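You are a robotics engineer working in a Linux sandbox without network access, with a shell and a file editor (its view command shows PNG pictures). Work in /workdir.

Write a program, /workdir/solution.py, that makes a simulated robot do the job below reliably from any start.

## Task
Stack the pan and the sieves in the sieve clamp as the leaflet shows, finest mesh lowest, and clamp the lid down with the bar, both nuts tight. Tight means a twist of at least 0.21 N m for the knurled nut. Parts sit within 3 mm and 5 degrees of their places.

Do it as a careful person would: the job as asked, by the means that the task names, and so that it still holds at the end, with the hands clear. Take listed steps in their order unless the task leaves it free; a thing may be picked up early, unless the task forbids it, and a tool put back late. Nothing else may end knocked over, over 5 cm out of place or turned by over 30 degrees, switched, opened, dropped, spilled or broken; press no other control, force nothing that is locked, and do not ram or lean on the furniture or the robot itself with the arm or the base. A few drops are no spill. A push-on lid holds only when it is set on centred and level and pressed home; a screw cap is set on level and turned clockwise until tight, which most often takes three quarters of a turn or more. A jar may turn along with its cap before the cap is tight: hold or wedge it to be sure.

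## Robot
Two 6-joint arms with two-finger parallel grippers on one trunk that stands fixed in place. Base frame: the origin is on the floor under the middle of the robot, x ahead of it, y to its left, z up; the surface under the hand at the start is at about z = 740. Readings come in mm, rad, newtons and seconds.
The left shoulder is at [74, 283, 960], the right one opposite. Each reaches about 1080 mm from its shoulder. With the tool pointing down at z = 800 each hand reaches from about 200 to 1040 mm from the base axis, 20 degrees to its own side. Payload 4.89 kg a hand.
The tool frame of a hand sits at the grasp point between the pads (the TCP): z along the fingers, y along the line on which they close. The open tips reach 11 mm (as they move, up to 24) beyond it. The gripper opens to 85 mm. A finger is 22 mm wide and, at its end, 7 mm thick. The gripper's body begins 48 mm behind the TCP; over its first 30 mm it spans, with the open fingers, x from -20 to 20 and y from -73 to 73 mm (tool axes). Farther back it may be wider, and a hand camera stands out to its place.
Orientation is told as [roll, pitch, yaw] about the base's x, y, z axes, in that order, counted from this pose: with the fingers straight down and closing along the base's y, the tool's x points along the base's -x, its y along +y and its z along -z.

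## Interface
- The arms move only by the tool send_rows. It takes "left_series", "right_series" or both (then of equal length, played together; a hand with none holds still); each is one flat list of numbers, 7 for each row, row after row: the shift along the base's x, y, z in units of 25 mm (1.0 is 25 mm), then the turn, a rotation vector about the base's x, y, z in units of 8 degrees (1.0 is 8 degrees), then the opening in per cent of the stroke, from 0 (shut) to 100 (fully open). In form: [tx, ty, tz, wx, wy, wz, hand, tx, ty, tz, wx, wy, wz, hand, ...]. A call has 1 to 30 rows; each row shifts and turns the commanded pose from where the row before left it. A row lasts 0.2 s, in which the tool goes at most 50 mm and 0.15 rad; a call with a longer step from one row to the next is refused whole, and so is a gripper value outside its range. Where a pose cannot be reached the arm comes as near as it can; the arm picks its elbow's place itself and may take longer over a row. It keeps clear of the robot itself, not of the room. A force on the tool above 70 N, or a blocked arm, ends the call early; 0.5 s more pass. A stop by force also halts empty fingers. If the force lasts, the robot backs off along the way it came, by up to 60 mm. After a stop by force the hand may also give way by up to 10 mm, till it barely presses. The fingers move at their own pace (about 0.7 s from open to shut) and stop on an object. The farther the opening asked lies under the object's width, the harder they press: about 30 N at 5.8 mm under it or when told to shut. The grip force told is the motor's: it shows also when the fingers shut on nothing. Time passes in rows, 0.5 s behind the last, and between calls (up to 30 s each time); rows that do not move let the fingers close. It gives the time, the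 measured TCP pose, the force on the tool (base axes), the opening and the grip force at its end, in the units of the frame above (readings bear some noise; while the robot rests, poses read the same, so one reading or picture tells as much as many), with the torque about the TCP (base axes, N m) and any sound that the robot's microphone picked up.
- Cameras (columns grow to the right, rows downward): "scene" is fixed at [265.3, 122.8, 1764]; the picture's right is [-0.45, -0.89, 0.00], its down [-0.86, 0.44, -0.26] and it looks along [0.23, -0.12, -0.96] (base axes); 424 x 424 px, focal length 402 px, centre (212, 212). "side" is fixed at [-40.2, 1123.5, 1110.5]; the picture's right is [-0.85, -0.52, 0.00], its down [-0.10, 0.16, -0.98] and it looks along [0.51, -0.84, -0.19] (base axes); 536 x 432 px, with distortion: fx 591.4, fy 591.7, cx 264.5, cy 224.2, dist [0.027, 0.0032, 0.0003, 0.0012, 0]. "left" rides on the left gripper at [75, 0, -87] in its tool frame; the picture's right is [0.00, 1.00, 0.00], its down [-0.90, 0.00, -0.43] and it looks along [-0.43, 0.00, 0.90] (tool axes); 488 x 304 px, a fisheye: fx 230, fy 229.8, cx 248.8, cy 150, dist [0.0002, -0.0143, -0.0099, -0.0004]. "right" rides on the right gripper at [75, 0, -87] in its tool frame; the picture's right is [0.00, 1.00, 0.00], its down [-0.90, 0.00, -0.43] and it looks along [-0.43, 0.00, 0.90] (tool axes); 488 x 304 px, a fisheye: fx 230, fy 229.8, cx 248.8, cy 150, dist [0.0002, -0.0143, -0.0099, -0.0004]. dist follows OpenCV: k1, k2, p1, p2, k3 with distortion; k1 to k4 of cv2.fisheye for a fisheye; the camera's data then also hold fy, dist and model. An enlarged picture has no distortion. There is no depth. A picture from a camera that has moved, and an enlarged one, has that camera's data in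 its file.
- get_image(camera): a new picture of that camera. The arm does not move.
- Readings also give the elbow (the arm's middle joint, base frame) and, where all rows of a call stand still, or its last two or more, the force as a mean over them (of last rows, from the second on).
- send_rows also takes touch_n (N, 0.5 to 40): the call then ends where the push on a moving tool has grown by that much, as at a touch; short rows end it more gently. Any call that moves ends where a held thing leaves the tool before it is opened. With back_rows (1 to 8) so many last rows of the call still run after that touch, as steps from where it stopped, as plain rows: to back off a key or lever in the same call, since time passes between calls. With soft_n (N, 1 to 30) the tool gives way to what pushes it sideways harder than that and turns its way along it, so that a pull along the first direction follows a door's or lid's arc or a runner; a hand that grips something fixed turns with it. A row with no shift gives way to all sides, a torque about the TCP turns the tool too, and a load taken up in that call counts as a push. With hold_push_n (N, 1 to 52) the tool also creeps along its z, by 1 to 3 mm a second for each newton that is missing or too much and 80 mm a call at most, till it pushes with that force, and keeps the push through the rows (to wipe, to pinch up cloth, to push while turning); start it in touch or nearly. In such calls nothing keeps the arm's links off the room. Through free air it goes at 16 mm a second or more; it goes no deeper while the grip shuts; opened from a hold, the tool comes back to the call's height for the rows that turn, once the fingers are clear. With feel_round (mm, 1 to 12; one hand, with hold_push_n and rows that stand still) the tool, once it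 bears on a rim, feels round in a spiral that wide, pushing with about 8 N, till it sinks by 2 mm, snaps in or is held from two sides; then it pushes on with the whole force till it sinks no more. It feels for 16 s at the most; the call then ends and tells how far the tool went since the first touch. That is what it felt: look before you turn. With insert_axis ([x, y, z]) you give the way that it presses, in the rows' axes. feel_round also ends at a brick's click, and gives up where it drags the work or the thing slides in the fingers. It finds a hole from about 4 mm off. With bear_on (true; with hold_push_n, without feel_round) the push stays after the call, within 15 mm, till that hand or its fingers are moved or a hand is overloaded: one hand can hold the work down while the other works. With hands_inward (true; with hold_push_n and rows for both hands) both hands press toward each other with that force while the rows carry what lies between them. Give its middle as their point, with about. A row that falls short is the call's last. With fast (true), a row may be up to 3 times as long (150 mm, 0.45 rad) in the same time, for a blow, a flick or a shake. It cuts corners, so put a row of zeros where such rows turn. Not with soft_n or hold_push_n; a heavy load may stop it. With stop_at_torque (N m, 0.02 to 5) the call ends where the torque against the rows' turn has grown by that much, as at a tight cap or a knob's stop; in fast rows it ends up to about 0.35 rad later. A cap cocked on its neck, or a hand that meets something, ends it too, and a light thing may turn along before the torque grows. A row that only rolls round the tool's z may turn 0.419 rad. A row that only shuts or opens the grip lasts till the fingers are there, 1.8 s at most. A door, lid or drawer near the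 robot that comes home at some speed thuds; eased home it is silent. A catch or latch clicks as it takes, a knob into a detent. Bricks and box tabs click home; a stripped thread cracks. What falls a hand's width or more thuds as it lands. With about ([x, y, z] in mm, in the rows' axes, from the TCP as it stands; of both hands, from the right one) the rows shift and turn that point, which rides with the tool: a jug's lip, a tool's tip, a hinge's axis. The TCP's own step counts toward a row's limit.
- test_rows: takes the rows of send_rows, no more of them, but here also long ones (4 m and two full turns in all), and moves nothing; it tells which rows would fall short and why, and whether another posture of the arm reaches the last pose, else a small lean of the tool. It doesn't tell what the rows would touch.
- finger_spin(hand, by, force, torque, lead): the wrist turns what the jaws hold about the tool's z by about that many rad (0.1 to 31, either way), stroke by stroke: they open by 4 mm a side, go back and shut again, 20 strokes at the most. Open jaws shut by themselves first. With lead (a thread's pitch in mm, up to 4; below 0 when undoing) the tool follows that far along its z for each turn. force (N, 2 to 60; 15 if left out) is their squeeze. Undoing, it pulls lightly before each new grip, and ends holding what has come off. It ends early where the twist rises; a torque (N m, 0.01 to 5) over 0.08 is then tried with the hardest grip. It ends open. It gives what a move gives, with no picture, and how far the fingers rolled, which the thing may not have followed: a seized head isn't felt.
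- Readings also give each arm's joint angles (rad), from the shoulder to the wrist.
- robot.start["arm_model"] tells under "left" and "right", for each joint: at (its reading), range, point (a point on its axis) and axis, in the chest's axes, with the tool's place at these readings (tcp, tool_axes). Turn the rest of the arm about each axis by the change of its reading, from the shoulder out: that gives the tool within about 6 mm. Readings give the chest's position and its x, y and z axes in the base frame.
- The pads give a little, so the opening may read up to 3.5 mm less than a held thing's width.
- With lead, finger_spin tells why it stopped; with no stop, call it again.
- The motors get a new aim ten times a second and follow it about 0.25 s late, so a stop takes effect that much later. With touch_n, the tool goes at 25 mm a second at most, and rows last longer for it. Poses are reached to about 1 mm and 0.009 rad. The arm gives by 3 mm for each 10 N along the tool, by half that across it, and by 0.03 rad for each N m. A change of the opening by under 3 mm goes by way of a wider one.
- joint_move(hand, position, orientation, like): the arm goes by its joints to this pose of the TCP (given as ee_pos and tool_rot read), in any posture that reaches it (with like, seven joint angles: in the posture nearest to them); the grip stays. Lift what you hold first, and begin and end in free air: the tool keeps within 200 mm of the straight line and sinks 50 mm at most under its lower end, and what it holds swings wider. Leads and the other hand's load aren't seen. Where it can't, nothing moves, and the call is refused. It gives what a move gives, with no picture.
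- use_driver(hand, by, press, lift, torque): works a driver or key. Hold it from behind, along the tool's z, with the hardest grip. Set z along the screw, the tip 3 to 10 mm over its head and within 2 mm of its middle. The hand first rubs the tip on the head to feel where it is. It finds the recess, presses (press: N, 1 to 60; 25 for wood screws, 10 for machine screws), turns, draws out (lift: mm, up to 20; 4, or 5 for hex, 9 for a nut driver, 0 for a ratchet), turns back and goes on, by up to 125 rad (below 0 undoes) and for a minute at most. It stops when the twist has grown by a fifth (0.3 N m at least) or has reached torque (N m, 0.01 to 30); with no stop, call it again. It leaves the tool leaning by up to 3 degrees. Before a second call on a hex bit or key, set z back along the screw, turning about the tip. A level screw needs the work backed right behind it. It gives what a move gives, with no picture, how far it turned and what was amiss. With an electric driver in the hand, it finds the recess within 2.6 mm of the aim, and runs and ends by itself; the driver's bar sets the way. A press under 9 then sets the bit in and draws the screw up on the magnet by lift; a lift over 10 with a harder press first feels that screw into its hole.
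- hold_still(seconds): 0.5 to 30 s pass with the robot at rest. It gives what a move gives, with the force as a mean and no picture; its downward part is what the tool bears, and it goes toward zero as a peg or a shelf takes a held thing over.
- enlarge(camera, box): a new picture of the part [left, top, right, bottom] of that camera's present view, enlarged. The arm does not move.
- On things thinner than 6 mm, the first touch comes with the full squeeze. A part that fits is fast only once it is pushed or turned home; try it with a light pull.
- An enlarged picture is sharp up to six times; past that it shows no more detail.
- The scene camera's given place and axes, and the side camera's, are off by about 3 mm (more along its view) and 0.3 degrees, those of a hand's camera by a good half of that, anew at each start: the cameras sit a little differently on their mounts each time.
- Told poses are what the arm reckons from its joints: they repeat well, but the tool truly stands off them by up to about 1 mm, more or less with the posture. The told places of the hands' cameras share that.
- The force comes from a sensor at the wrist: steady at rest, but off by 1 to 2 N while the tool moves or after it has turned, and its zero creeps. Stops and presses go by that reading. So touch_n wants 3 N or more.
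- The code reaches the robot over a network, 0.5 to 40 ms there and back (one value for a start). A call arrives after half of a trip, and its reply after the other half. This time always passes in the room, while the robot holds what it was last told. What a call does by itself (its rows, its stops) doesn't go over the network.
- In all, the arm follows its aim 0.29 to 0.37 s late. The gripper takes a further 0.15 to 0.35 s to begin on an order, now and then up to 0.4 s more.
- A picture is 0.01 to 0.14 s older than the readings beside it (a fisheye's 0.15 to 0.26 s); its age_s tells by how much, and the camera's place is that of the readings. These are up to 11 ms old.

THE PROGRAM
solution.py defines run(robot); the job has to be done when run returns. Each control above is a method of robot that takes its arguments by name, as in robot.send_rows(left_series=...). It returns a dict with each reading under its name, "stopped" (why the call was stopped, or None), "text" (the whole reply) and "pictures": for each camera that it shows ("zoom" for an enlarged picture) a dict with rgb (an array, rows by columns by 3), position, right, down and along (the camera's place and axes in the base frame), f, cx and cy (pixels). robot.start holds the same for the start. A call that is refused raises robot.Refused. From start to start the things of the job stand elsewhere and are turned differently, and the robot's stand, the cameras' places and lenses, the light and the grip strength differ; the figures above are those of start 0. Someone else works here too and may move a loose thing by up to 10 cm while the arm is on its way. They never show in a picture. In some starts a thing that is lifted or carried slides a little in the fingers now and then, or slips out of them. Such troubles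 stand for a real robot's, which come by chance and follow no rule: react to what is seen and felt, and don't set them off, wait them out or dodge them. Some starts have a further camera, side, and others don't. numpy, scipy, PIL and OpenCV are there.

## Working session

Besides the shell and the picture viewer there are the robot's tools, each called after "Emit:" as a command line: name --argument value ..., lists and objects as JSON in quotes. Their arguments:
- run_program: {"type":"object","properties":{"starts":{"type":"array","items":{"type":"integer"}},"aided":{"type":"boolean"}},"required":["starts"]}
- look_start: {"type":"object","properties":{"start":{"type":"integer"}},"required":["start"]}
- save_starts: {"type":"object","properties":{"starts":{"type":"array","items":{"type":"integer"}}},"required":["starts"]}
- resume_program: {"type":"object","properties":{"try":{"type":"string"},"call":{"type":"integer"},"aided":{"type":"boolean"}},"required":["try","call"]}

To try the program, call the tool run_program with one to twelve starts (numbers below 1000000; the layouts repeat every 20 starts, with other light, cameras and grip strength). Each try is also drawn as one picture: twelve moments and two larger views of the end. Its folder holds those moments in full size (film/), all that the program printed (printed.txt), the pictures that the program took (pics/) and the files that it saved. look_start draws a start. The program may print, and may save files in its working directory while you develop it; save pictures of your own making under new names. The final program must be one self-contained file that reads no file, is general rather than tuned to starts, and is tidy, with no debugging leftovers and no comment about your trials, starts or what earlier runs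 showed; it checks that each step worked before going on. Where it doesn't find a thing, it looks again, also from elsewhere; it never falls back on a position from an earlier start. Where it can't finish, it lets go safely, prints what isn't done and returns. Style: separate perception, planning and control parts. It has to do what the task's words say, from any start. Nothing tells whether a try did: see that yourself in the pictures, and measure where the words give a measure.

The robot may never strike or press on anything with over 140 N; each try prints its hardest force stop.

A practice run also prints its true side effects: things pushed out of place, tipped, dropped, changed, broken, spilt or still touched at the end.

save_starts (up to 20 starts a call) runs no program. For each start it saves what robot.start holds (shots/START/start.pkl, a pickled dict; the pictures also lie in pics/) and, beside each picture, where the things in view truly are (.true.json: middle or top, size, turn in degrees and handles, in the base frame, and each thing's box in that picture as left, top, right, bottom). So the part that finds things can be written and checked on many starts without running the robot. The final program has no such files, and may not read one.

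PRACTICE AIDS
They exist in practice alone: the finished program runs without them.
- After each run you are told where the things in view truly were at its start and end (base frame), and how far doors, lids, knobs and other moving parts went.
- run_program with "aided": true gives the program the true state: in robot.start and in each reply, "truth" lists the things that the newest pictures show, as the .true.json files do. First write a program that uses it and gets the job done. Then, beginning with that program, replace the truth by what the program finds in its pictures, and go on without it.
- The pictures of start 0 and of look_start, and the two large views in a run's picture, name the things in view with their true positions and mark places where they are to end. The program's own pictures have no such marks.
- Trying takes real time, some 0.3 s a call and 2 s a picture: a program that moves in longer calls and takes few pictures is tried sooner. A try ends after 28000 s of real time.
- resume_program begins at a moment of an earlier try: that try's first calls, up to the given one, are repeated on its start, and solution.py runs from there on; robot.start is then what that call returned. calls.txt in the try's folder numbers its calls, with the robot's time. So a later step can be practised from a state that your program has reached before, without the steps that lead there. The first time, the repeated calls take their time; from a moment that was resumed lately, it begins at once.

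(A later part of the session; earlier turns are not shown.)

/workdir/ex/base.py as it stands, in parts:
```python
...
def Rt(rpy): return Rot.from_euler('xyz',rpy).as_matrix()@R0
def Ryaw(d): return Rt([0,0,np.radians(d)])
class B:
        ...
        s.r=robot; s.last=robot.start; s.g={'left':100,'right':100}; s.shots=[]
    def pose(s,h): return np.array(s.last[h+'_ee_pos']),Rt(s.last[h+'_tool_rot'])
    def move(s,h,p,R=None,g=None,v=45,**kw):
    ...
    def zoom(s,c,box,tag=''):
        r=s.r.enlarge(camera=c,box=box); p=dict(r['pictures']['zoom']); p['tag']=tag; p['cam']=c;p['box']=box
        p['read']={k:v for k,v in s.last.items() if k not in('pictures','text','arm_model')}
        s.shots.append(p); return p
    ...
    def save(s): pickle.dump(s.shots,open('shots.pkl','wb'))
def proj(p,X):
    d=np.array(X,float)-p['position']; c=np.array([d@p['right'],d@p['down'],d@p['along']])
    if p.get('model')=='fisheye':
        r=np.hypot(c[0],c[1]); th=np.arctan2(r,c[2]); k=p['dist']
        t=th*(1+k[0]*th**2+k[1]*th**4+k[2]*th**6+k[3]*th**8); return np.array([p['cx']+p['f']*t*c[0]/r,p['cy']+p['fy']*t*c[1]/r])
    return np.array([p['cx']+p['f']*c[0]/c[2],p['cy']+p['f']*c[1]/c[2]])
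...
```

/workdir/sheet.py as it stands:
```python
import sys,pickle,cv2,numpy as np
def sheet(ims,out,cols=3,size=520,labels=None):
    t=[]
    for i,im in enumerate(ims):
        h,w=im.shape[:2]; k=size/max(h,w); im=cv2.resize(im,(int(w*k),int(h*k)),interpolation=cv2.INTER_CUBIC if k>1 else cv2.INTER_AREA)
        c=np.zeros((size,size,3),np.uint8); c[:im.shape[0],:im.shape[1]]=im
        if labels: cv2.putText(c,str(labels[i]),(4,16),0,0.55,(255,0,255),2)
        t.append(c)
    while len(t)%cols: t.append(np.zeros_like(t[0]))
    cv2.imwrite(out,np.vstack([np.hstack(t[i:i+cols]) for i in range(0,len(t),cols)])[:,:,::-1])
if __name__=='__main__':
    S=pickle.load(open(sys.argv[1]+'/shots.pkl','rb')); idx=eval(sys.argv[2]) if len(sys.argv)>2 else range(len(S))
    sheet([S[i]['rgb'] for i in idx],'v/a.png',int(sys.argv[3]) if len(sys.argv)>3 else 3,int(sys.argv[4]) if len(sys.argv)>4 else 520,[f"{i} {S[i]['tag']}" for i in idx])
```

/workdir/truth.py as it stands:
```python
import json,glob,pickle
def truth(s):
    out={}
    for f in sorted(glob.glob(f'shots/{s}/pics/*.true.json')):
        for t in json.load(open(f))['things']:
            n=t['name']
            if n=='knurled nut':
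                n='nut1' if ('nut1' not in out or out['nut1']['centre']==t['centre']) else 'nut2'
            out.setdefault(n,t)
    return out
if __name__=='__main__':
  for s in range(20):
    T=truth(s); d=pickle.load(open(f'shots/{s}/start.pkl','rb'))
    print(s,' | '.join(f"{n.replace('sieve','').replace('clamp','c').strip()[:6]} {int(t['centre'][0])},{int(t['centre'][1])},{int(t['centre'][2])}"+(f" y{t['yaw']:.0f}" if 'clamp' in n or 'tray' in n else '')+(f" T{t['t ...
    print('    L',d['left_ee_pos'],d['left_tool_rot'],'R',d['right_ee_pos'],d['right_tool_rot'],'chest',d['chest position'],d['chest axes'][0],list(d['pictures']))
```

Emit:
run_program --starts '[0]'

```text
start 0: the program ran to its end; ended at 76 s after 52 calls; force stops 0; side effects: sieves nut1 is still touched; picture: runs/005_start0/film.png
truly, at the start (base frame, mm): sieve clamp middle [544.0, 64.0, 843.0], turned 77.0 degrees; sieve pan middle [646.0, -146.0, 758.0], turned 95.0 degrees; purple sieve middle [763.0, 249.0, 758.0], turned -92.0 degrees; blue sieve middle [530.0, 230.0, 758.0], turned -149.0 degrees; green sieve middle [769.0, -183.0, 758.0], turned -9.0 degrees; yellow sieve middle [655.0, 253.0, 758.0], turned -92.0 degrees; orange sieve middle [535.0, 387.0, 758.0], turned -6.0 degrees; red sieve middle [703.0, 80.0, 754.0], turned 107.0 degrees; sieve lid middle [660.0, 381.0, 761.0], turned 111.0 degrees; clamp bar middle [455.0, -200.0, 753.0], turned -171.0 degrees; knurled nut middle [622.0, -241.0, 752.0], turned -103.0 degrees; knurled nut middle [624.0, -302.0, 752.0], turned -47.0 degrees; sieve tray middle [657.0, 309.0, 745.0], turned -92.0 degrees; sieve clamp tray middle [663.0, -210.0, 746.0], turned -84.0 degrees
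truly, at the end (base frame, mm): sieve clamp middle [544.0, 64.0, 843.0], turned 77.0 degrees; sieve pan middle [646.0, -146.0, 758.0], turned 95.0 degrees; purple sieve middle [763.0, 249.0, 758.0], turned -92.0 degrees; blue sieve middle [530.0, 230.0, 758.0], turned -149.0 degrees; green sieve middle [769.0, -183.0, 758.0], turned -9.0 degrees; yellow sieve middle [656.0, 253.0, 758.0], turned -92.0 degrees; orange sieve middle [535.0, 387.0, 758.0], turned -6.0 degrees; red sieve middle [703.0, 80.0, 754.0], turned 107.0 degrees; sieve lid middle [661.0, 381.0, 761.0], turned 111.0 degrees; clamp bar middle [455.0, -200.0, 753.0], turned -171.0 degrees; knurled nut middle [622.0, -241.0, 752.0], turned -103.0 degrees; knurled nut middle [400.0, 200.0, 1093.0], turned -14.0 degrees; folded teal t-shirt middle [681.0, 898.0, 769.0], turned -89.0 degrees
2] w 85.2 0.0 None t 44.1 real 0.9 []
move left [660 381 783] err [-0.2 -0.8  0.7] [ 0.0007 -0.0021 -0.    ] F [0.7, -0.4, -1.8] T [0.03, 0.1, 0.02] w 15.9 30.2 None t 46.0 real 1.7 []
move left [660 381 783] err [ 0.1 -0.1  0.7] [0. 0. 0.] F [0.1, -0.8, 1.0] T [0.01, 0.04, 0.0] w 15.9 29.1 None t 46.9 real 1.3 []
move left [ 660  381 1000] err [-0.7  0.4 -0.8] [-0.0007  0.0021  0.    ] F [1.0, -0.4, -1.1] T [0.04, 0.14, -0.01] w 15.9 29.7 None t 48.6 real 2.1 []
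move left [ 400  450 1110] err [0.9 0.5 0.2] [ 0.0022 -0.0033  0.0023] F [1.1, -0.6, -3.7] T [0.08, 0.14, 0.04] w 15.9 29.9 None t 51.3 real 3.8 []
move left [ 660  381 1000] err [ 0.1 -0.3  0.1] [-0.0021  0.0049  0.0016] F [-0.1, 0.0, -1.4] T [-0.02, -0.02, 0.03] w 15.9 30.2 None t 54.0 real 2.4 []
move left [660 381 784] err [-0.2 -0.1 -0.2] [ 0.0014 -0.0014  0.0036] F [0.8, -0.4, -1.1] T [0.05, 0.1, 0.02] w 15.9 29.8 None t 55.7 real 2.3 []
move left [660 381 784] err [ 0.3 -0.1  0.7] [0. 0. 0.] F [1.0, -0.2, -1.4] T [0.03, 0.14, 0.02] w 85.2 0.1 None t 57.5 real 2.1 []
move left [660 381 784] err [ 0.3  0.1 -0.3] [0. 0. 0.] F [0.9, 0.0, -1.8] T [-0.01, 0.12, 0.02] w 85.2 0.1 None t 58.4 real 0.8 []
move left [ 660  381 1000] err [-0.5  0.5 -0.1] [-0.0014 -0.0014 -0.    ] F [0.3, 0.1, -1.4] T [-0.02, 0.05, 0.01] w 85.2 0.2 None t 60.1 real 1.6 []
move left [ 700  600 1100] err [ 0.1 -0.5 -0.2] [-0.    -0.004 -0.002] F [-0.8, 0.1, -0.2] T [-0.02, -0.11, -0.02] w 85.2 0.0 None t 62.1 real 2.2 []
move right [ 624 -302 1000] err [-0.6 -0.7 -0.4] [-0.002   0.005   0.0002] F [5.9, -3.3, -0.5] T [0.45, 0.82, -0.03] w 85.2 0.1 None t 65.2 real 2.6 []
move right [ 624 -302  800] err [0.9 0.  0.4] [ 0.002  -0.003   0.0002] F [6.2, -3.2, 0.1] T [0.44, 0.86, -0.02] w 51.3 0.1 None t 66.9 real 1.1 []
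move right [ 624 -302  771] err [-0.4 -0.6  0.1] [ 0.002  -0.003   0.0002] F [6.5, -3.1, 0.4] T [0.42, 0.92, 0.0] w 51.3 0.1 None t 68.2 real 0.8 []
move right [ 624 -302  771] err [-0.5  0.4 -0.7] [0. 0. 0.] F [6.2, -2.8, -0.1] T [0.4, 0.88, -0.02] w 29.1 30.4 None t 69.6 real 1.3 []
move right [ 624 -302  771] err [ 0.5  0.1 -0.1] [0. 0. 0.] F [6.3, -3.1, -0.4] T [0.42, 0.87, -0.02] w 29.1 29.7 None t 70.5 real 0.8 []
move right [ 624 -302 1100] err [-0.5  0.3  0.1] [0. 0. 0.] F [6.3, -3.6, -1.3] T [0.5, 0.89, -0.04] w 29.1 29.5 None t 72.8 real 3.9 []
move right [ 400.   200.  1110.5] err [-0.3 -0.3 -0.3] [ 0.0011 -0.0017 -0.0047] F [8.4, -4.3, -0.6] T [0.62, 1.15, -0.04] w 29.1 30.2 None t 76.2 real 5.5 []
```

```bash
cd /workdir; head -22 runs/005_start0/printed.txt | cut -c1-200; python3 sheet.py runs/005_start0 "range(12)" 4 440
```

```text
move right [ 450 -450 1050] err [-0.4 -0.1  0.2] [ 0.005 -0.004  0.   ] F [-0.4, 0.4, 0.2] T [-0.07, -0.04, 0.0] w 85.2 0.1 None t 2.3 real 1.9 []
-56.831345422572646
move left [ 400.  450. 1000.] err [-0.6  0.1 -0.3] [-0.0017 -0.0011 -0.0009] F [0.1, 0.4, -0.9] T [-0.04, 0.03, 0.02] w 85.2 0.1 None t 4.0 real 1.4 []
move left [ 400.  450. 1000.] err [ 0.7  0.4 -0.3] [-0.0028  0.0006 -0.0007] F [1.6, -0.6, -3.0] T [0.07, 0.21, 0.02] w 85.2 0.1 None t 7.1 real 2.0 []
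move left [ 400.  450. 1000.] err [ 0.7  0.4 -0.3] [0. 0. 0.] F [1.3, -0.6, -2.5] T [0.08, 0.17, 0.02] w 76.5 0.0 None t 8.4 real 1.0 []
move left [ 400.  450. 1000.] err [ 0.4 -0.6  1.1] [0. 0. 0.] F [1.1, -0.2, -2.8] T [0.02, 0.15, 0.04] w 76.5 0.0 None t 9.3 real 0.7 []
move left [ 400.  450. 1000.] err [-0.7 -0.1  0.2] [-0.0011  0.0017 -0.    ] F [1.0, 0.5, -3.0] T [-0.09, 0.13, 0.04] w 29.7 0.0 None t 10.8 real 1.2 []
move left [ 400.  450. 1000.] err [-0.1  0.9  0. ] [0. 0. 0.] F [1.4, 0.4, -2.9] T [-0.07, 0.19, 0.04] w 29.7 0.1 None t 11.7 real 0.7 []
move left [ 400.  450. 1000.] err [-0.1 -1.3 -0.5] [ 0.     0.002 -0.004] F [-0.3, 0.4, 0.3] T [-0.06, -0.04, -0.01] w 84.9 0.0 None t 15.6 real 2.3 []
move left [ 655  253 1000] err [ 0.5 -0.4 -0.1] [ 0.0042 -0.     -0.0024] F [0.3, 0.0, -1.0] T [-0.03, 0.03, 0.01] w 84.9 0.1 None t 18.1 real 1.5 []
move left [655 253 810] err [-0.1  0.5  0.3] [ 0.0007 -0.0064  0.0066] F [0.5, 0.3, -1.6] T [-0.02, 0.07, 0.01] w 84.9 0.2 None t 19.7 real 1.0 []
move left [655 253 768] err [-0.2 -0.1  0. ] [-0.0035  0.0035 -0.0014] F [0.6, 0.5, -1.0] T [-0.08, 0.1, 0.02] w 84.9 0.0 None t 21.6 real 1.2 []
move left [655 253 768] err [ 0.  -0.2  0.2] [-0.0007  0.0021 -0.001 ] F [0.8, -0.2, 1.2] T [-0.02, 0.07, 0.0] w 76.5 29.9 None t 23.6 real 3.0 []
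move left [655 253 768] err [ 0.  -0.2  0.2] [0. 0. 0.] F [0.7, 0.2, 1.6] T [-0.12, 0.06, 0.02] w 76.5 29.2 None t 24.4 real 1.3 []
move left [ 655  253 1000] err [-0.6  0.  -1.3] [0. 0. 0.] F [0.4, -0.5, -1.3] T [0.07, 0.05, 0.0] w 76.5 29.9 None t 26.3 real 2.0 []
move left [ 400  450 1110] err [ 0.5  0.1 -0.4] [ 0.0011 -0.0017  0.0003] F [1.5, -0.4, -2.6] T [0.06, 0.21, 0.03] w 76.5 29.4 None t 29.0 real 2.8 []
move left [ 655  253 1000] err [0.1 0.8 0.6] [ 0.0021 -0.0021  0.0016] F [0.8, -0.1, -1.7] T [0.01, 0.1, 0.0] w 76.5 29.6 None t 32.6 real 4.7 []
move left [655 253 769] err [-0.5 -0.9 -0.5] [ 0.0021 -0.0021  0.0016] F [0.4, -0.3, -1.6] T [0.02, 0.05, 0.02] w 76.5 29.3 None t 35.5 real 3.4 []
move left [655 253 769] err [ 0.7  0.  -0.6] [-0.0078  0.0035  0.    ] F [0.6, 0.1, -1.0] T [-0.03, 0.08, 0.03] w 85.2 0.1 None t 37.0 real 1.7 []
move left [655 253 769] err [-0.1  0.4  0.6] [0. 0. 0.] F [0.3, 0.6, -1.2] T [-0.07, 0.04, 0.02] w 85.2 0.1 None t 37.9 real 0.7 []
move left [ 655  253 1000] err [-0.4 -0.2  0.3] [ 0.0042  0.     -0.    ] F [0.6, -0.1, -1.1] T [0.01, 0.09, -0.01] w 85.2 0.0 None t 39.8 real 1.6 []
move left [ 660  381 1000] err [ 0.2 -0.2 -0.2] [-0.0042  0.0014  0.0016] F [-0.1, 0.0, -0.9] T [-0.01, -0.03, 0.01] w 85.2 0.1 None t 41.2 real 1.2 []
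```

View /workdir/v/a.png

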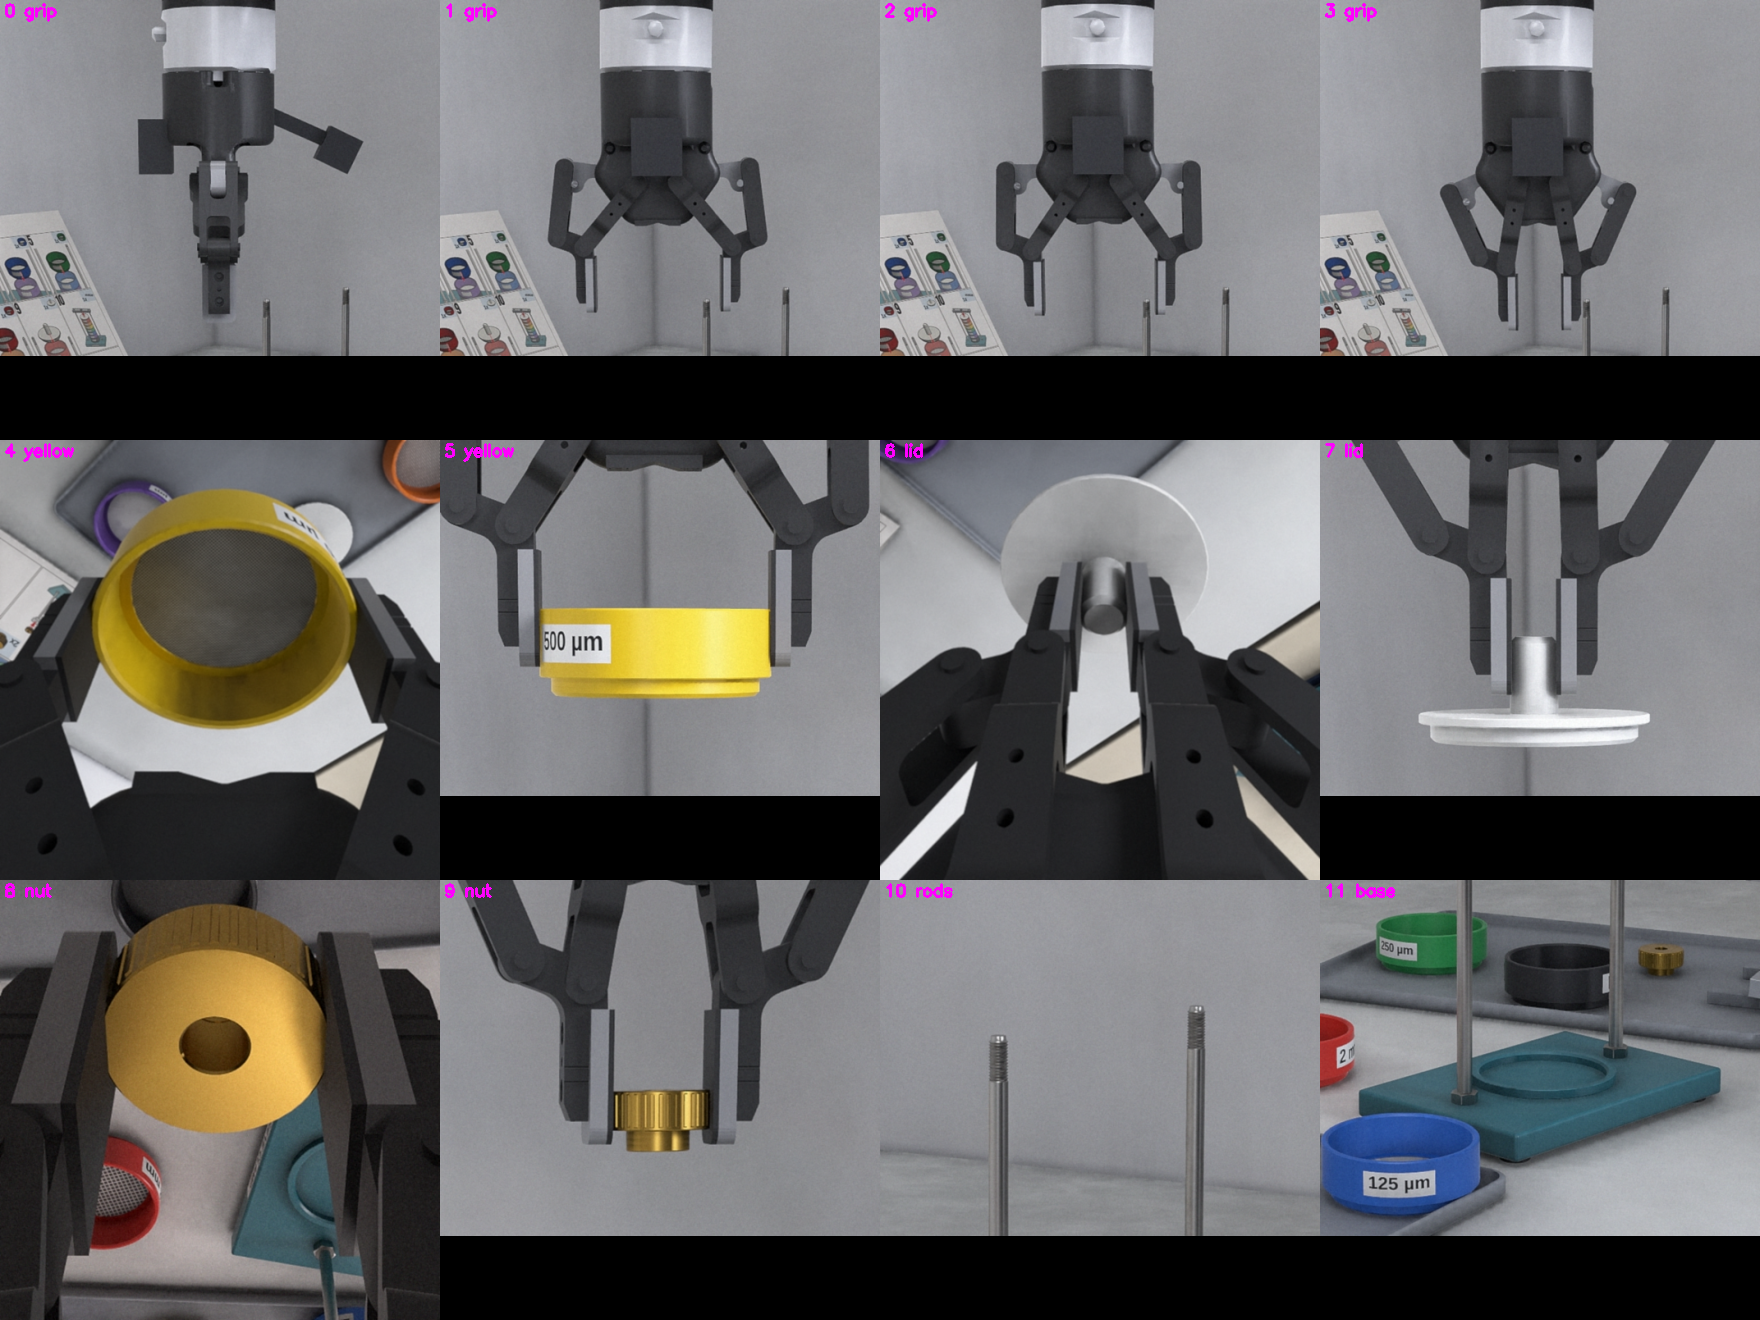

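```bash
cd /workdir; cat > ex/m1.py <<'E'
import sys; sys.path.insert(0,'ex'); sys.path.insert(0,'.')
from base import *
S=pickle.load(open('runs/005_start0/shots.pkl','rb'))
def rect(p,O,ax,az,xr,zr,k,step):
    xs=np.arange(xr[0],xr[1],1/k); zs=np.arange(zr[1],zr[0],-1/k)
    X=O+xs[None,:,None]*ax+zs[:,None,None]*az; d=X-p['position']
    u=p['cx']+p['f']*(d@p['right'])/(d@p['along']); v=p['cy']+p['f']*(d@p['down'])/(d@p['along'])
    im=cv2.remap(p['rgb'],u.astype('f4'),v.astype('f4'),cv2.INTER_CUBIC); im=(255*(im/255.)**0.7).astype('u1').copy()
    for x in range(int(np.ceil(xr[0]/step))*step,xr[1],step):
        c=int((x-xr[0])*k); im[::4,c]=(255,0,0); cv2.putText(im,str(x),(c+1,10),0,0.35,(0,0,255),1)
    for z in range(int(np.ceil(zr[0]/step))*step,zr[1],step):
        c=min(int((zr[1]-z)*k),im.shape[0]-1); im[c,::4]=(255,0,0); cv2.putText(im,str(z),(1,c-1),0,0.35,(0,0,255),1)
    return im
def tool(i,h,axis,xr,zr,k,step):
    p=S[i]; O=np.array(p['read'][h+'_ee_pos']); R=Rt(p['read'][h+'_tool_rot'])
    return rect(p,O,R[:,axis],-R[:,2],xr,zr,k,step)
a=np.hstack([tool(0,'left',0,(-80,110),(-30,190),3.5,10),tool(1,'left',1,(-90,90),(-30,190),3.5,10)])
cv2.imwrite('v/a.png',a[:,:,::-1])
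a=np.hstack([tool(5,'left',1,(-60,60),(-35,30),6,5),tool(7,'left',1,(-45,45),(-45,20),6,5)])
b=tool(9,'right',1,(-35,35),(-35,10),10,5)
p=S[10]; ax=np.array([np.cos(np.radians(77)),np.sin(np.radians(77)),0])
c=rect(p,np.array([544,64,0])+62*ax,p['right'],np.array([0,0,1.]),(-28,28),(910,955),10,5)
cv2.imwrite('v/b.png',np.vstack([a,np.hstack([b,c])])[:,:,::-1])
E
python3 ex/m1.py
```

```text
(no output)
```

View /workdir/v/a.png

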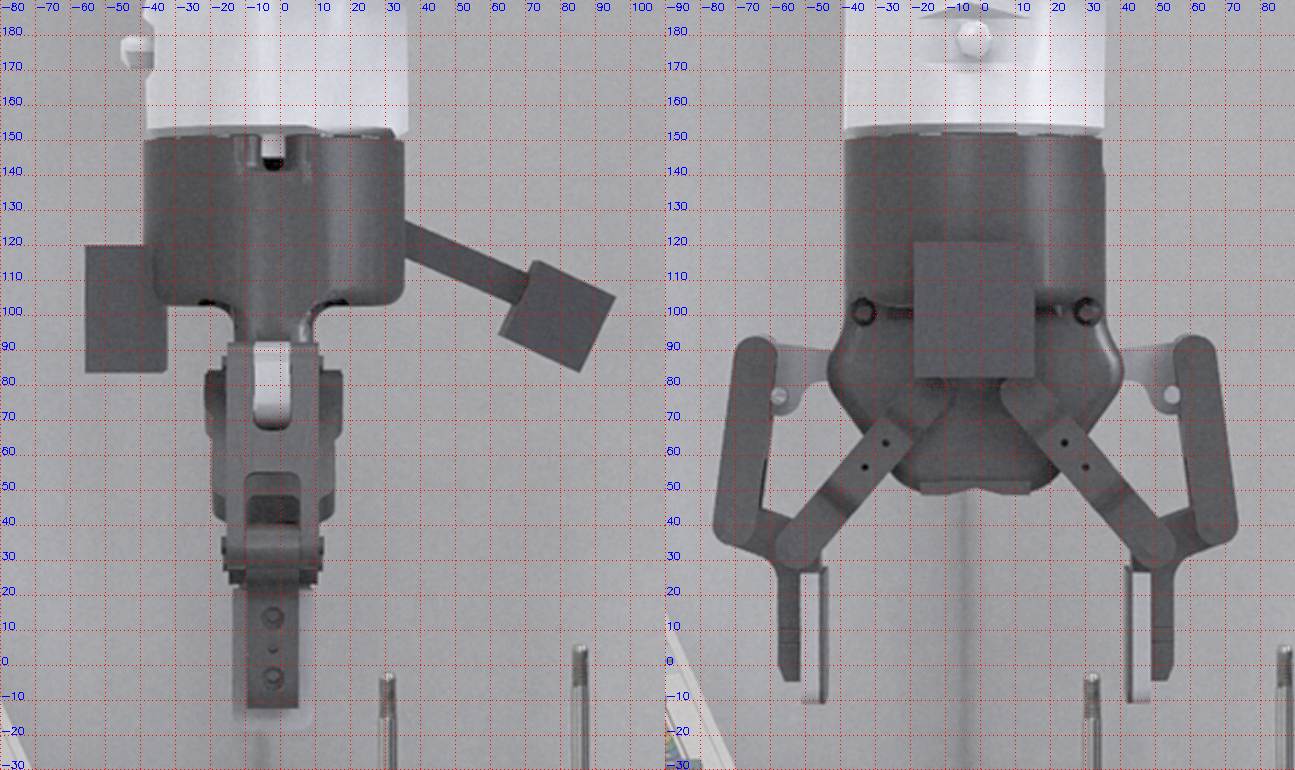

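View /workdir/v/b.png

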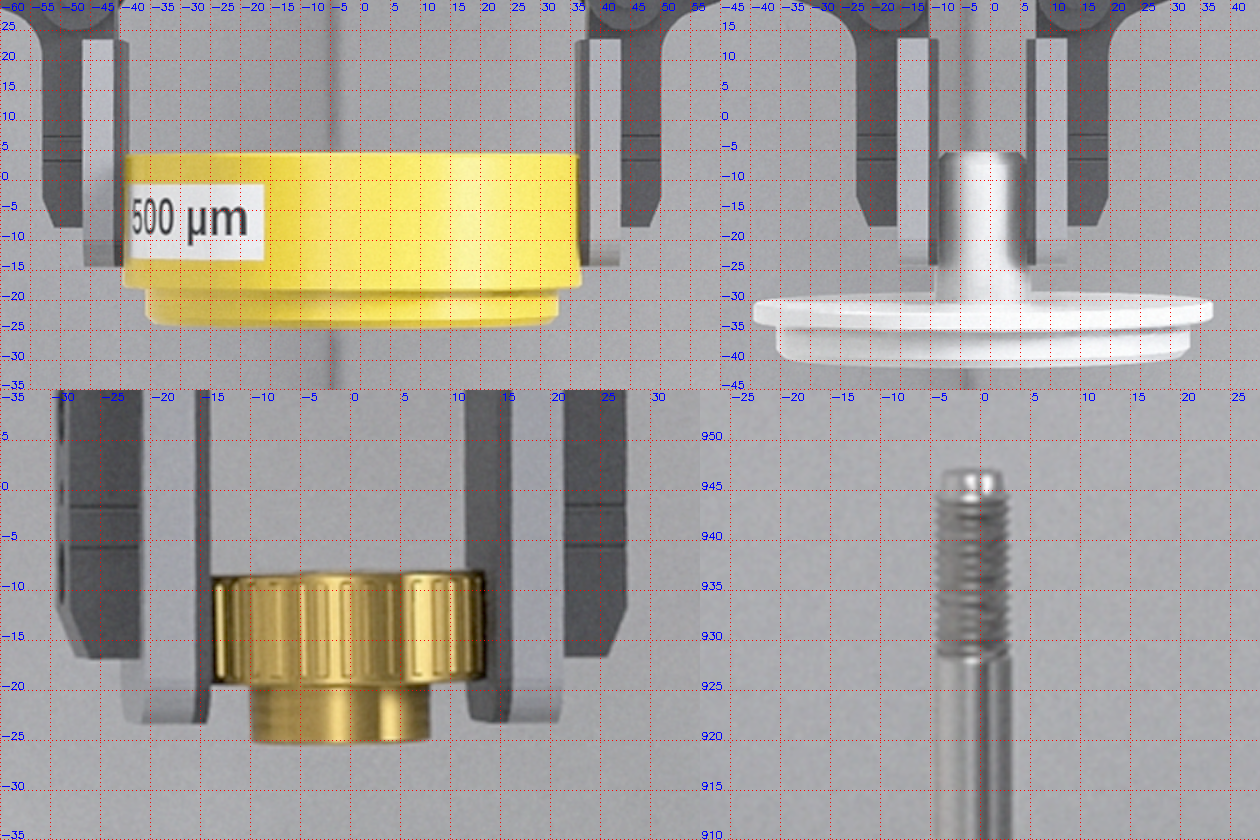

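```bash
cd /workdir
cat ex/base.py > solution.py; cat >> solution.py <<'E'
def run(robot):
    b=B(robot)
    def st(d,g=100,n=1,**kw):
        b.last=robot.send_rows(right_series=([x/25 for x in d]+[0,0,0,g])*n,**kw)
        L=b.last; print(d,n,L['right_ee_pos'],L['right_tool_rot'],L['right_wrist_force'],L['right_joint angles'],L['time_s'],L['stopped'])
    b.move('right',[450,-200,800],Ryaw(0))
    for i in range(3): st([0,0,0])
    for i in range(8): st([0.2,0,0])
    for i in range(6): st([0,0.3,0])
    for i in range(4): st([0,0,-0.5])
    for i in range(3): st([0,0,-10]);st([0,0,10])
    b.last=robot.hold_still(seconds=2); print(b.last['right_ee_pos'])
    st([0,0,0],0)
    st([0,0,-2],0,25,touch_n=4); print(b.last['text'][:200])
    st([0,0,0],0,3)
    st([0,0,3],0,1)
    st([0,0,-0.5],0,20,touch_n=4)
    st([0,0,0],0,3)
    st([0,0,0],0,5,hold_push_n=15); print(b.last['text'][:300])
    st([0,0,0],0,3)
    st([0,0,10],0,3)
    r=robot.test_rows(right_series=[10,0,0,0,0,0,0]*3); print({k:v for k,v in r.items()})
E
```

```text
(no output)
```

Emit:
run_program --starts '[6]'

```text
start 6: the program ran to its end; ended at 43 s after 39 calls; force stops 0; side effects: none; picture: runs/006_start6/film.png
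truly, at the start (base frame, mm): sieve clamp middle [690.0, 62.0, 843.0], turned -90.0 degrees; sieve pan middle [695.0, -174.0, 758.0], turned -90.0 degrees; purple sieve middle [823.0, 65.0, 754.0], turned -92.0 degrees; blue sieve middle [587.0, 376.0, 758.0], turned -90.0 degrees; green sieve middle [696.0, -274.0, 758.0], turned 94.0 degrees; yellow sieve middle [696.0, 265.0, 758.0], turned -90.0 degrees; orange sieve middle [803.0, 378.0, 758.0], turned -90.0 degrees; red sieve middle [378.0, 194.0, 754.0], turned 102.0 degrees; sieve lid middle [695.0, 377.0, 761.0], turned -90.0 degrees; clamp bar middle [540.0, 39.0, 746.0], turned -134.0 degrees; knurled nut middle [811.0, -363.0, 750.0], turned -157.0 degrees; knurled nut middle [871.0, -284.0, 751.0], turned 61.0 degrees; sieve clamp tray middle [695.0, -230.0, 746.0], turned -90.0 degrees; sieve tray middle [696.0, 321.0, 745.0], turned -90.0 degrees; sieve stack leaflet middle [975.0, 45.0, 873.0], turned -90.0 degrees
truly, at the end (base frame, mm): sieve clamp middle [690.0, 62.0, 843.0], turned -90.0 degrees; sieve pan middle [695.0, -174.0, 758.0], turned -90.0 degrees; purple sieve middle [823.0, 65.0, 754.0], turned -92.0 degrees; blue sieve middle [587.0, 376.0, 758.0], turned -90.0 degrees; green sieve middle [696.0, -274.0, 758.0], turned 94.0 degrees; yellow sieve middle [696.0, 265.0, 758.0], turned -90.0 degrees; orange sieve middle [803.0, 378.0, 758.0], turned -90.0 degrees; red sieve middle [378.0, 194.0, 754.0], turned 102.0 degrees; sieve lid middle [695.0, 377.0, 761.0], turned -90.0 degrees; clamp bar middle [540.0, 39.0, 746.0], turned -134.0 degrees; knurled nut middle [811.0, -363.0, 750.0], turned -157.0 degrees; knurled nut middle [871.0, -284.0, 751.0], turned 61.0 degrees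; sieve clamp tray middle [695.0, -230.0, 746.0], turned -90.0 degrees; sieve tray middle [696.0, 321.0, 745.0], turned -90.0 degrees
ne
[0, 0, 10] 1 [451.6, -198.3, 798.0] [0.0, 0.0, 0.0] [0.1, 0.5, -0.3] [0.213, 0.276, 0.0, 2.29, 2.567, 1.571, 0.213] 23.9 None
[451.6, -198.3, 798.0]
[0, 0, 0] 1 [451.7, -198.3, 798.0] [0.0, 0.0, 0.0] [0.1, 0.1, -0.7] [0.213, 0.276, 0.0, 2.29, 2.567, 1.571, 0.213] 28.5 None
[0, 0, -2] 25 [451.6, -198.1, 764.0] [0.0, 0.0, 0.0] [-0.5, -0.4, 2.0] [0.213, 0.37, 0.0, 2.306, 2.676, 1.571, 0.213] 32.8 stopped in row 19 (right hand): the force on the tool changed by as much as was asked; the commanded pose now lies on the row's line, as far along as the tool got
time_s: 32.8
left_ee_pos: [496.0, 442.0, 1054.1]
left_tool_rot: [0.0, 0.0, 0.002]
left_wrist_force: [-0.3, -0.5, -0.2]
left_torque: [0.08, -0.02, 0.04]
left_width: 85.2
left_grasp_force: 0.0
left_join
[0, 0, 0] 3 [451.6, -198.1, 764.0] [0.0, 0.0, 0.0] [-0.1, -0.2, 0.8] [0.213, 0.37, 0.0, 2.306, 2.677, 1.571, 0.213] 34.0 None
[0, 0, 3] 1 [451.5, -198.1, 767.1] [0.0, -0.002, 0.0] [-0.1, 0.1, 0.3] [0.213, 0.361, 0.0, 2.306, 2.667, 1.571, 0.213] 34.8 None
[0, 0, -0.5] 20 [451.5, -198.2, 763.8] [0.0, 0.0, 0.0] [0.0, -0.1, 0.3] [0.213, 0.37, 0.0, 2.306, 2.677, 1.571, 0.213] 37.5 stopped in row 11 (right hand): the force on the tool changed by as much as was asked; the commanded pose now lies on the row's line, as far along as the tool got
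[0, 0, 0] 3 [451.4, -198.3, 763.8] [0.0, 0.0, 0.0] [0.0, 0.0, 0.2] [0.213, 0.37, 0.0, 2.307, 2.677, 1.571, 0.213] 38.7 None
[0, 0, 0] 5 [451.4, -198.2, 763.7] [0.0, 0.0, 0.0] [-3.3, -1.3, 14.4] [0.213, 0.372, 0.0, 2.306, 2.676, 1.571, 0.213] 40.3 None
time_s: 40.3
left_ee_pos: [495.8, 442.0, 1054.2]
left_tool_rot: [0.0, 0.0, 0.002]
left_wrist_force: [-0.6, -0.2, -0.4]
left_mean force: [-0.26, -0.6, -0.3]
left_torque: [0.03, -0.09, 0.02]
left_width: 85.2
left_grasp_force: 0.1
left_joint angles: [-0.363, -0.161, 0.0, 1.946, 1.785, 1.571, -0.361]
le
[0, 0, 0] 3 [451.5, -198.2, 763.7] [0.0, 0.0, 0.0] [-3.6, -1.1, 14.2] [0.213, 0.372, 0.0, 2.306, 2.677, 1.571, 0.213] 41.5 None
[0, 0, 10] 3 [451.8, -198.0, 788.7] [0.0, -0.002, 0.0] [0.1, 0.2, 0.3] [0.213, 0.302, 0.0, 2.295, 2.599, 1.571, 0.213] 42.7 None
{'stopped': None, 'text': 'right hand would fall short: row 3 (row 3: joint 3 at its end (1 is at the shoulder); short by 244.0 mm and 0.0 rad; no clear posture reaches the last pose from here)', 'right hand would fall short': 'row 3 (row 3: joint 3 at its end (1 is at the shoulder); short by 244.0 mm and 0.0 rad; no clear posture reaches the last pose from here)', 'pictures': {}}
```

```bash
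cd /workdir; head -29 runs/006_start6/printed.txt | cut -c1-150
```

```text
move right [ 450 -200  800] err [ 0.3 -0.4  0.3] [ 0.002 -0.002  0.   ] F [0.4, 0.0, 0.1] T [0.0, 0.05, 0.01] w 85.2 0.0 None t 2.0 real 0.7 []
[0, 0, 0] 1 [450.1, -200.0, 800.0] [0.0, 0.0, 0.0] [0.3, 0.3, 0.6] [0.209, 0.267, 0.0, 2.293, 2.562, 1.571, 0.209] 2.9 None
[0, 0, 0] 1 [450.1, -200.0, 800.0] [0.0, 0.0, 0.0] [-0.3, 0.4, 0.6] [0.209, 0.267, 0.0, 2.293, 2.562, 1.571, 0.209] 3.7 None
[0, 0, 0] 1 [450.1, -200.0, 800.0] [0.0, 0.0, 0.0] [-0.2, 0.0, 0.4] [0.209, 0.267, 0.0, 2.293, 2.562, 1.571, 0.209] 4.5 None
[0.2, 0, 0] 1 [450.1, -200.0, 800.1] [0.0, 0.0, 0.0] [0.2, 0.2, 0.6] [0.209, 0.267, 0.0, 2.293, 2.562, 1.571, 0.209] 5.3 None
[0.2, 0, 0] 1 [450.1, -200.0, 800.1] [0.0, 0.0, 0.0] [0.2, 0.2, 0.4] [0.209, 0.267, 0.0, 2.293, 2.562, 1.571, 0.209] 6.1 None
[0.2, 0, 0] 1 [450.1, -200.0, 800.0] [0.0, 0.0, 0.0] [0.3, 0.3, 0.3] [0.209, 0.267, 0.0, 2.293, 2.562, 1.571, 0.209] 6.9 None
[0.2, 0, 0] 1 [451.0, -200.3, 800.0] [0.0, 0.0, 0.0] [0.1, 0.4, 0.3] [0.209, 0.269, 0.0, 2.292, 2.56, 1.571, 0.208] 7.7 None
[0.2, 0, 0] 1 [451.0, -200.3, 800.1] [0.0, 0.0, 0.0] [0.2, 0.3, 0.3] [0.209, 0.269, 0.0, 2.292, 2.56, 1.571, 0.208] 8.5 None
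[0.2, 0, 0] 1 [451.0, -200.3, 800.1] [0.0, 0.0, 0.0] [0.4, 0.4, 0.1] [0.209, 0.269, 0.0, 2.292, 2.56, 1.571, 0.208] 9.3 None
[0.2, 0, 0] 1 [451.0, -200.3, 800.1] [0.0, 0.0, 0.0] [0.2, 0.4, 0.2] [0.209, 0.269, 0.0, 2.292, 2.56, 1.571, 0.208] 10.2 None
[0.2, 0, 0] 1 [451.0, -200.3, 800.1] [0.0, 0.0, 0.0] [0.3, 0.4, 0.0] [0.209, 0.269, 0.0, 2.292, 2.56, 1.571, 0.208] 11.0 None
[0, 0.3, 0] 1 [451.5, -199.0, 800.1] [0.0, 0.0, 0.0] [0.4, 0.6, 0.1] [0.211, 0.271, 0.0, 2.29, 2.56, 1.571, 0.211] 11.8 None
[0, 0.3, 0] 1 [451.5, -199.1, 800.2] [0.0, 0.0, 0.0] [0.3, 0.5, 0.0] [0.211, 0.271, 0.0, 2.29, 2.56, 1.571, 0.211] 12.6 None
[0, 0.3, 0] 1 [451.5, -199.1, 800.2] [0.0, 0.0, 0.0] [0.4, 0.5, 0.3] [0.211, 0.271, 0.0, 2.29, 2.56, 1.571, 0.211] 13.4 None
[0, 0.3, 0] 1 [451.5, -198.4, 800.2] [0.0, 0.0, 0.0] [0.0, 0.3, 0.0] [0.213, 0.271, 0.0, 2.288, 2.559, 1.571, 0.213] 14.2 None
[0, 0.3, 0] 1 [451.6, -198.4, 800.3] [0.0, 0.0, 0.0] [-0.3, 0.2, -0.1] [0.213, 0.271, 0.0, 2.288, 2.559, 1.571, 0.213] 15.0 None
[0, 0.3, 0] 1 [451.6, -198.4, 800.3] [0.0, 0.0, 0.0] [0.0, 0.3, 0.0] [0.213, 0.271, 0.0, 2.288, 2.559, 1.571, 0.213] 15.8 None
[0, 0, -0.5] 1 [451.8, -198.3, 799.0] [0.0, 0.0, 0.0] [0.0, 0.1, 0.2] [0.213, 0.274, 0.0, 2.288, 2.562, 1.571, 0.213] 16.6 None
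[0, 0, -0.5] 1 [451.9, -198.3, 799.1] [0.0, 0.0, 0.0] [0.1, 0.0, 0.5] [0.213, 0.274, 0.0, 2.288, 2.562, 1.571, 0.213] 17.4 None
[0, 0, -0.5] 1 [451.7, -198.2, 798.4] [0.0, 0.0, 0.0] [0.2, 0.2, 0.5] [0.213, 0.276, 0.0, 2.288, 2.566, 1.571, 0.213] 18.3 None
[0, 0, -0.5] 1 [451.8, -198.2, 798.4] [0.0, 0.0, 0.0] [-0.1, 0.2, 0.4] [0.213, 0.276, 0.0, 2.288, 2.566, 1.571, 0.213] 19.1 None
[0, 0, -10] 1 [452.1, -198.3, 788.4] [0.0, 0.0, 0.0] [0.0, -0.2, 0.0] [0.213, 0.302, 0.0, 2.293, 2.597, 1.571, 0.213] 19.9 None
[0, 0, 10] 1 [451.6, -198.4, 798.1] [0.0, -0.002, 0.0] [0.0, -0.1, 0.0] [0.213, 0.276, 0.0, 2.29, 2.567, 1.571, 0.213] 20.7 None
[0, 0, -10] 1 [451.7, -198.1, 788.1] [0.0, 0.0, 0.0] [0.1, 0.0, 0.1] [0.213, 0.304, 0.0, 2.295, 2.599, 1.571, 0.213] 21.5 None
[0, 0, 10] 1 [451.6, -198.3, 797.6] [0.0, 0.0, 0.0] [0.4, 0.3, 0.1] [0.213, 0.278, 0.0, 2.29, 2.567, 1.571, 0.213] 22.3 None
[0, 0, -10] 1 [451.5, -198.4, 788.2] [0.0, 0.0, 0.0] [0.3, 0.0, 0.2] [0.213, 0.302, 0.0, 2.295, 2.597, 1.571, 0.213] 23.1 None
[0, 0, 10] 1 [451.6, -198.3, 798.0] [0.0, 0.0, 0.0] [0.1, 0.5, -0.3] [0.213, 0.276, 0.0, 2.29, 2.567, 1.571, 0.213] 23.9 None
[451.6, -198.3, 798.0]
```

```bash
cd /workdir
cat > ex/base2.py <<'E'
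class C(B):
    def __init__(s,robot):
        super().__init__(robot); s.cmd={h:s.pose(h) for h in ('left','right')}
    def rep(s,h,tag):
        L=s.last; print(tag,h[0],L[h+'_ee_pos'],L[h+'_tool_rot'],'F',L[h+'_wrist_force'],'T',L[h+'_torque'],'w',L[h+'_width'],L[h+'_grasp_force'],'t',L['time_s'],(L['stopped'] or '')[:200],[ (k,v) for k,v in L.items() if not k.startswith(('left_','right_','chest','left j','right j')) and k not in('text','stopped','time_s','pictures','truth')])
    def go(s,h,p=None,R=None,g=None,v=45,tag=None,**kw):
        p0,R_=s.cmd[h]
        if R is None: R=R_
        p=p0 if p is None else np.array(p,float)
        if g is not None: s.g[h]=g
        d=p-p0; w=Rot.from_matrix(R@R_.T).as_rotvec()
        n=int(max(1,np.ceil(np.linalg.norm(d)/v),np.ceil(np.linalg.norm(w)/0.14)))
        row=list(d/n/25)+list(np.degrees(w)/n/8)+[s.g[h]]
        while n>0:
            s.last=s.r.send_rows(**{h+'_series':[float(x) for x in row*min(n,30)]},**kw); n-=30
            if s.last['stopped']: break
        if s.last['stopped']:
            u=d/max(np.linalg.norm(d),1e-9); p=p0+u*((s.pose(h)[0]-p0)@u)
        s.cmd[h]=(p,R)
        if tag or s.last['stopped']: s.rep(h,tag)
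    def up(s,h,dz,**kw): s.go(h,s.cmd[h][0]+[0,0,dz],**kw)
    def push(s,h,f,n=5,tag='push',**kw):
        s.last=s.r.send_rows(**{h+'_series':[0,0,0,0,0,0,s.g[h]]*n},hold_push_n=f,**kw); s.rep(h,tag)
    def sync(s,h): s.go(h); s.cmd[h]=s.pose(h)
    def pick(s,h,X,yaw,zg,g=100):
        s.go(h,[X[0],X[1],1000],Ryaw(yaw),g=g); s.go(h,[X[0],X[1],zg+30]); s.go(h,[X[0],X[1],zg],v=5,touch_n=8)
        s.go(h,g=0,tag='grip'); s.go(h,[X[0],X[1],1000],tag='lifted')
E
cat ex/base.py ex/base2.py > solution.py; cat >> solution.py <<'E'
def run(robot):
    b=C(robot); cl=np.array([690,62.])
    try:
        b.go('left',[450,500,1050])
        for i,(n,X,z,h) in enumerate([('pan',(695,-174),772,'right'),('purple',(823,65),768,'right'),('blue',(587,376),772,'left'),('green',(696,-274),772,'right'),('yellow',(696,265),772,'left'),('orange',(803,378),772,'left'),('red',(378,194),768,'left'),('lid',(695,377),778,'left')]):
            print('==',n)
            b.pick(h,X,45 if n!='purple' else -45,z-2 if n!='lid' else z+3)
            b.go(h,[*cl,1000],Ryaw(45)); 
            top=756+28+22*i if n!='lid' else 756+28+22*6+28+5
            b.go(h,[*cl,top+60]); b.zoom(h,[128,60,368,300],n); b.go(h,[*cl,top+12],tag='hover')
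            b.go(h,[*cl,top-12],v=2,touch_n=5,tag='touch')
            b.push(h,12)
            b.go(h,g=100,tag='open'); b.up(h,30,v=10); b.sync(h); b.go(h,[*cl,1000])
            b.zoom(h,[148,60,348,260],n+' placed')
            b.go(h,[500,400 if h=='left' else -350,1020],Ryaw(0))
        h='right'
        b.pick(h,(540,39),46,765,60)
        b.go(h,[*cl,1000],Ryaw(90)); b.zoom(h,[108,20,388,300],'bar')
        b.go(h,[*cl,975],tag='hover'); b.zoom(h,[108,20,388,300],'bar')
        b.go(h,[*cl,930],v=2,touch_n=5,tag='touch'); b.push(h,10)
        b.zoom(h,[108,20,388,300],'bar')
    finally: b.save()
E
```

```text
(no output)
```

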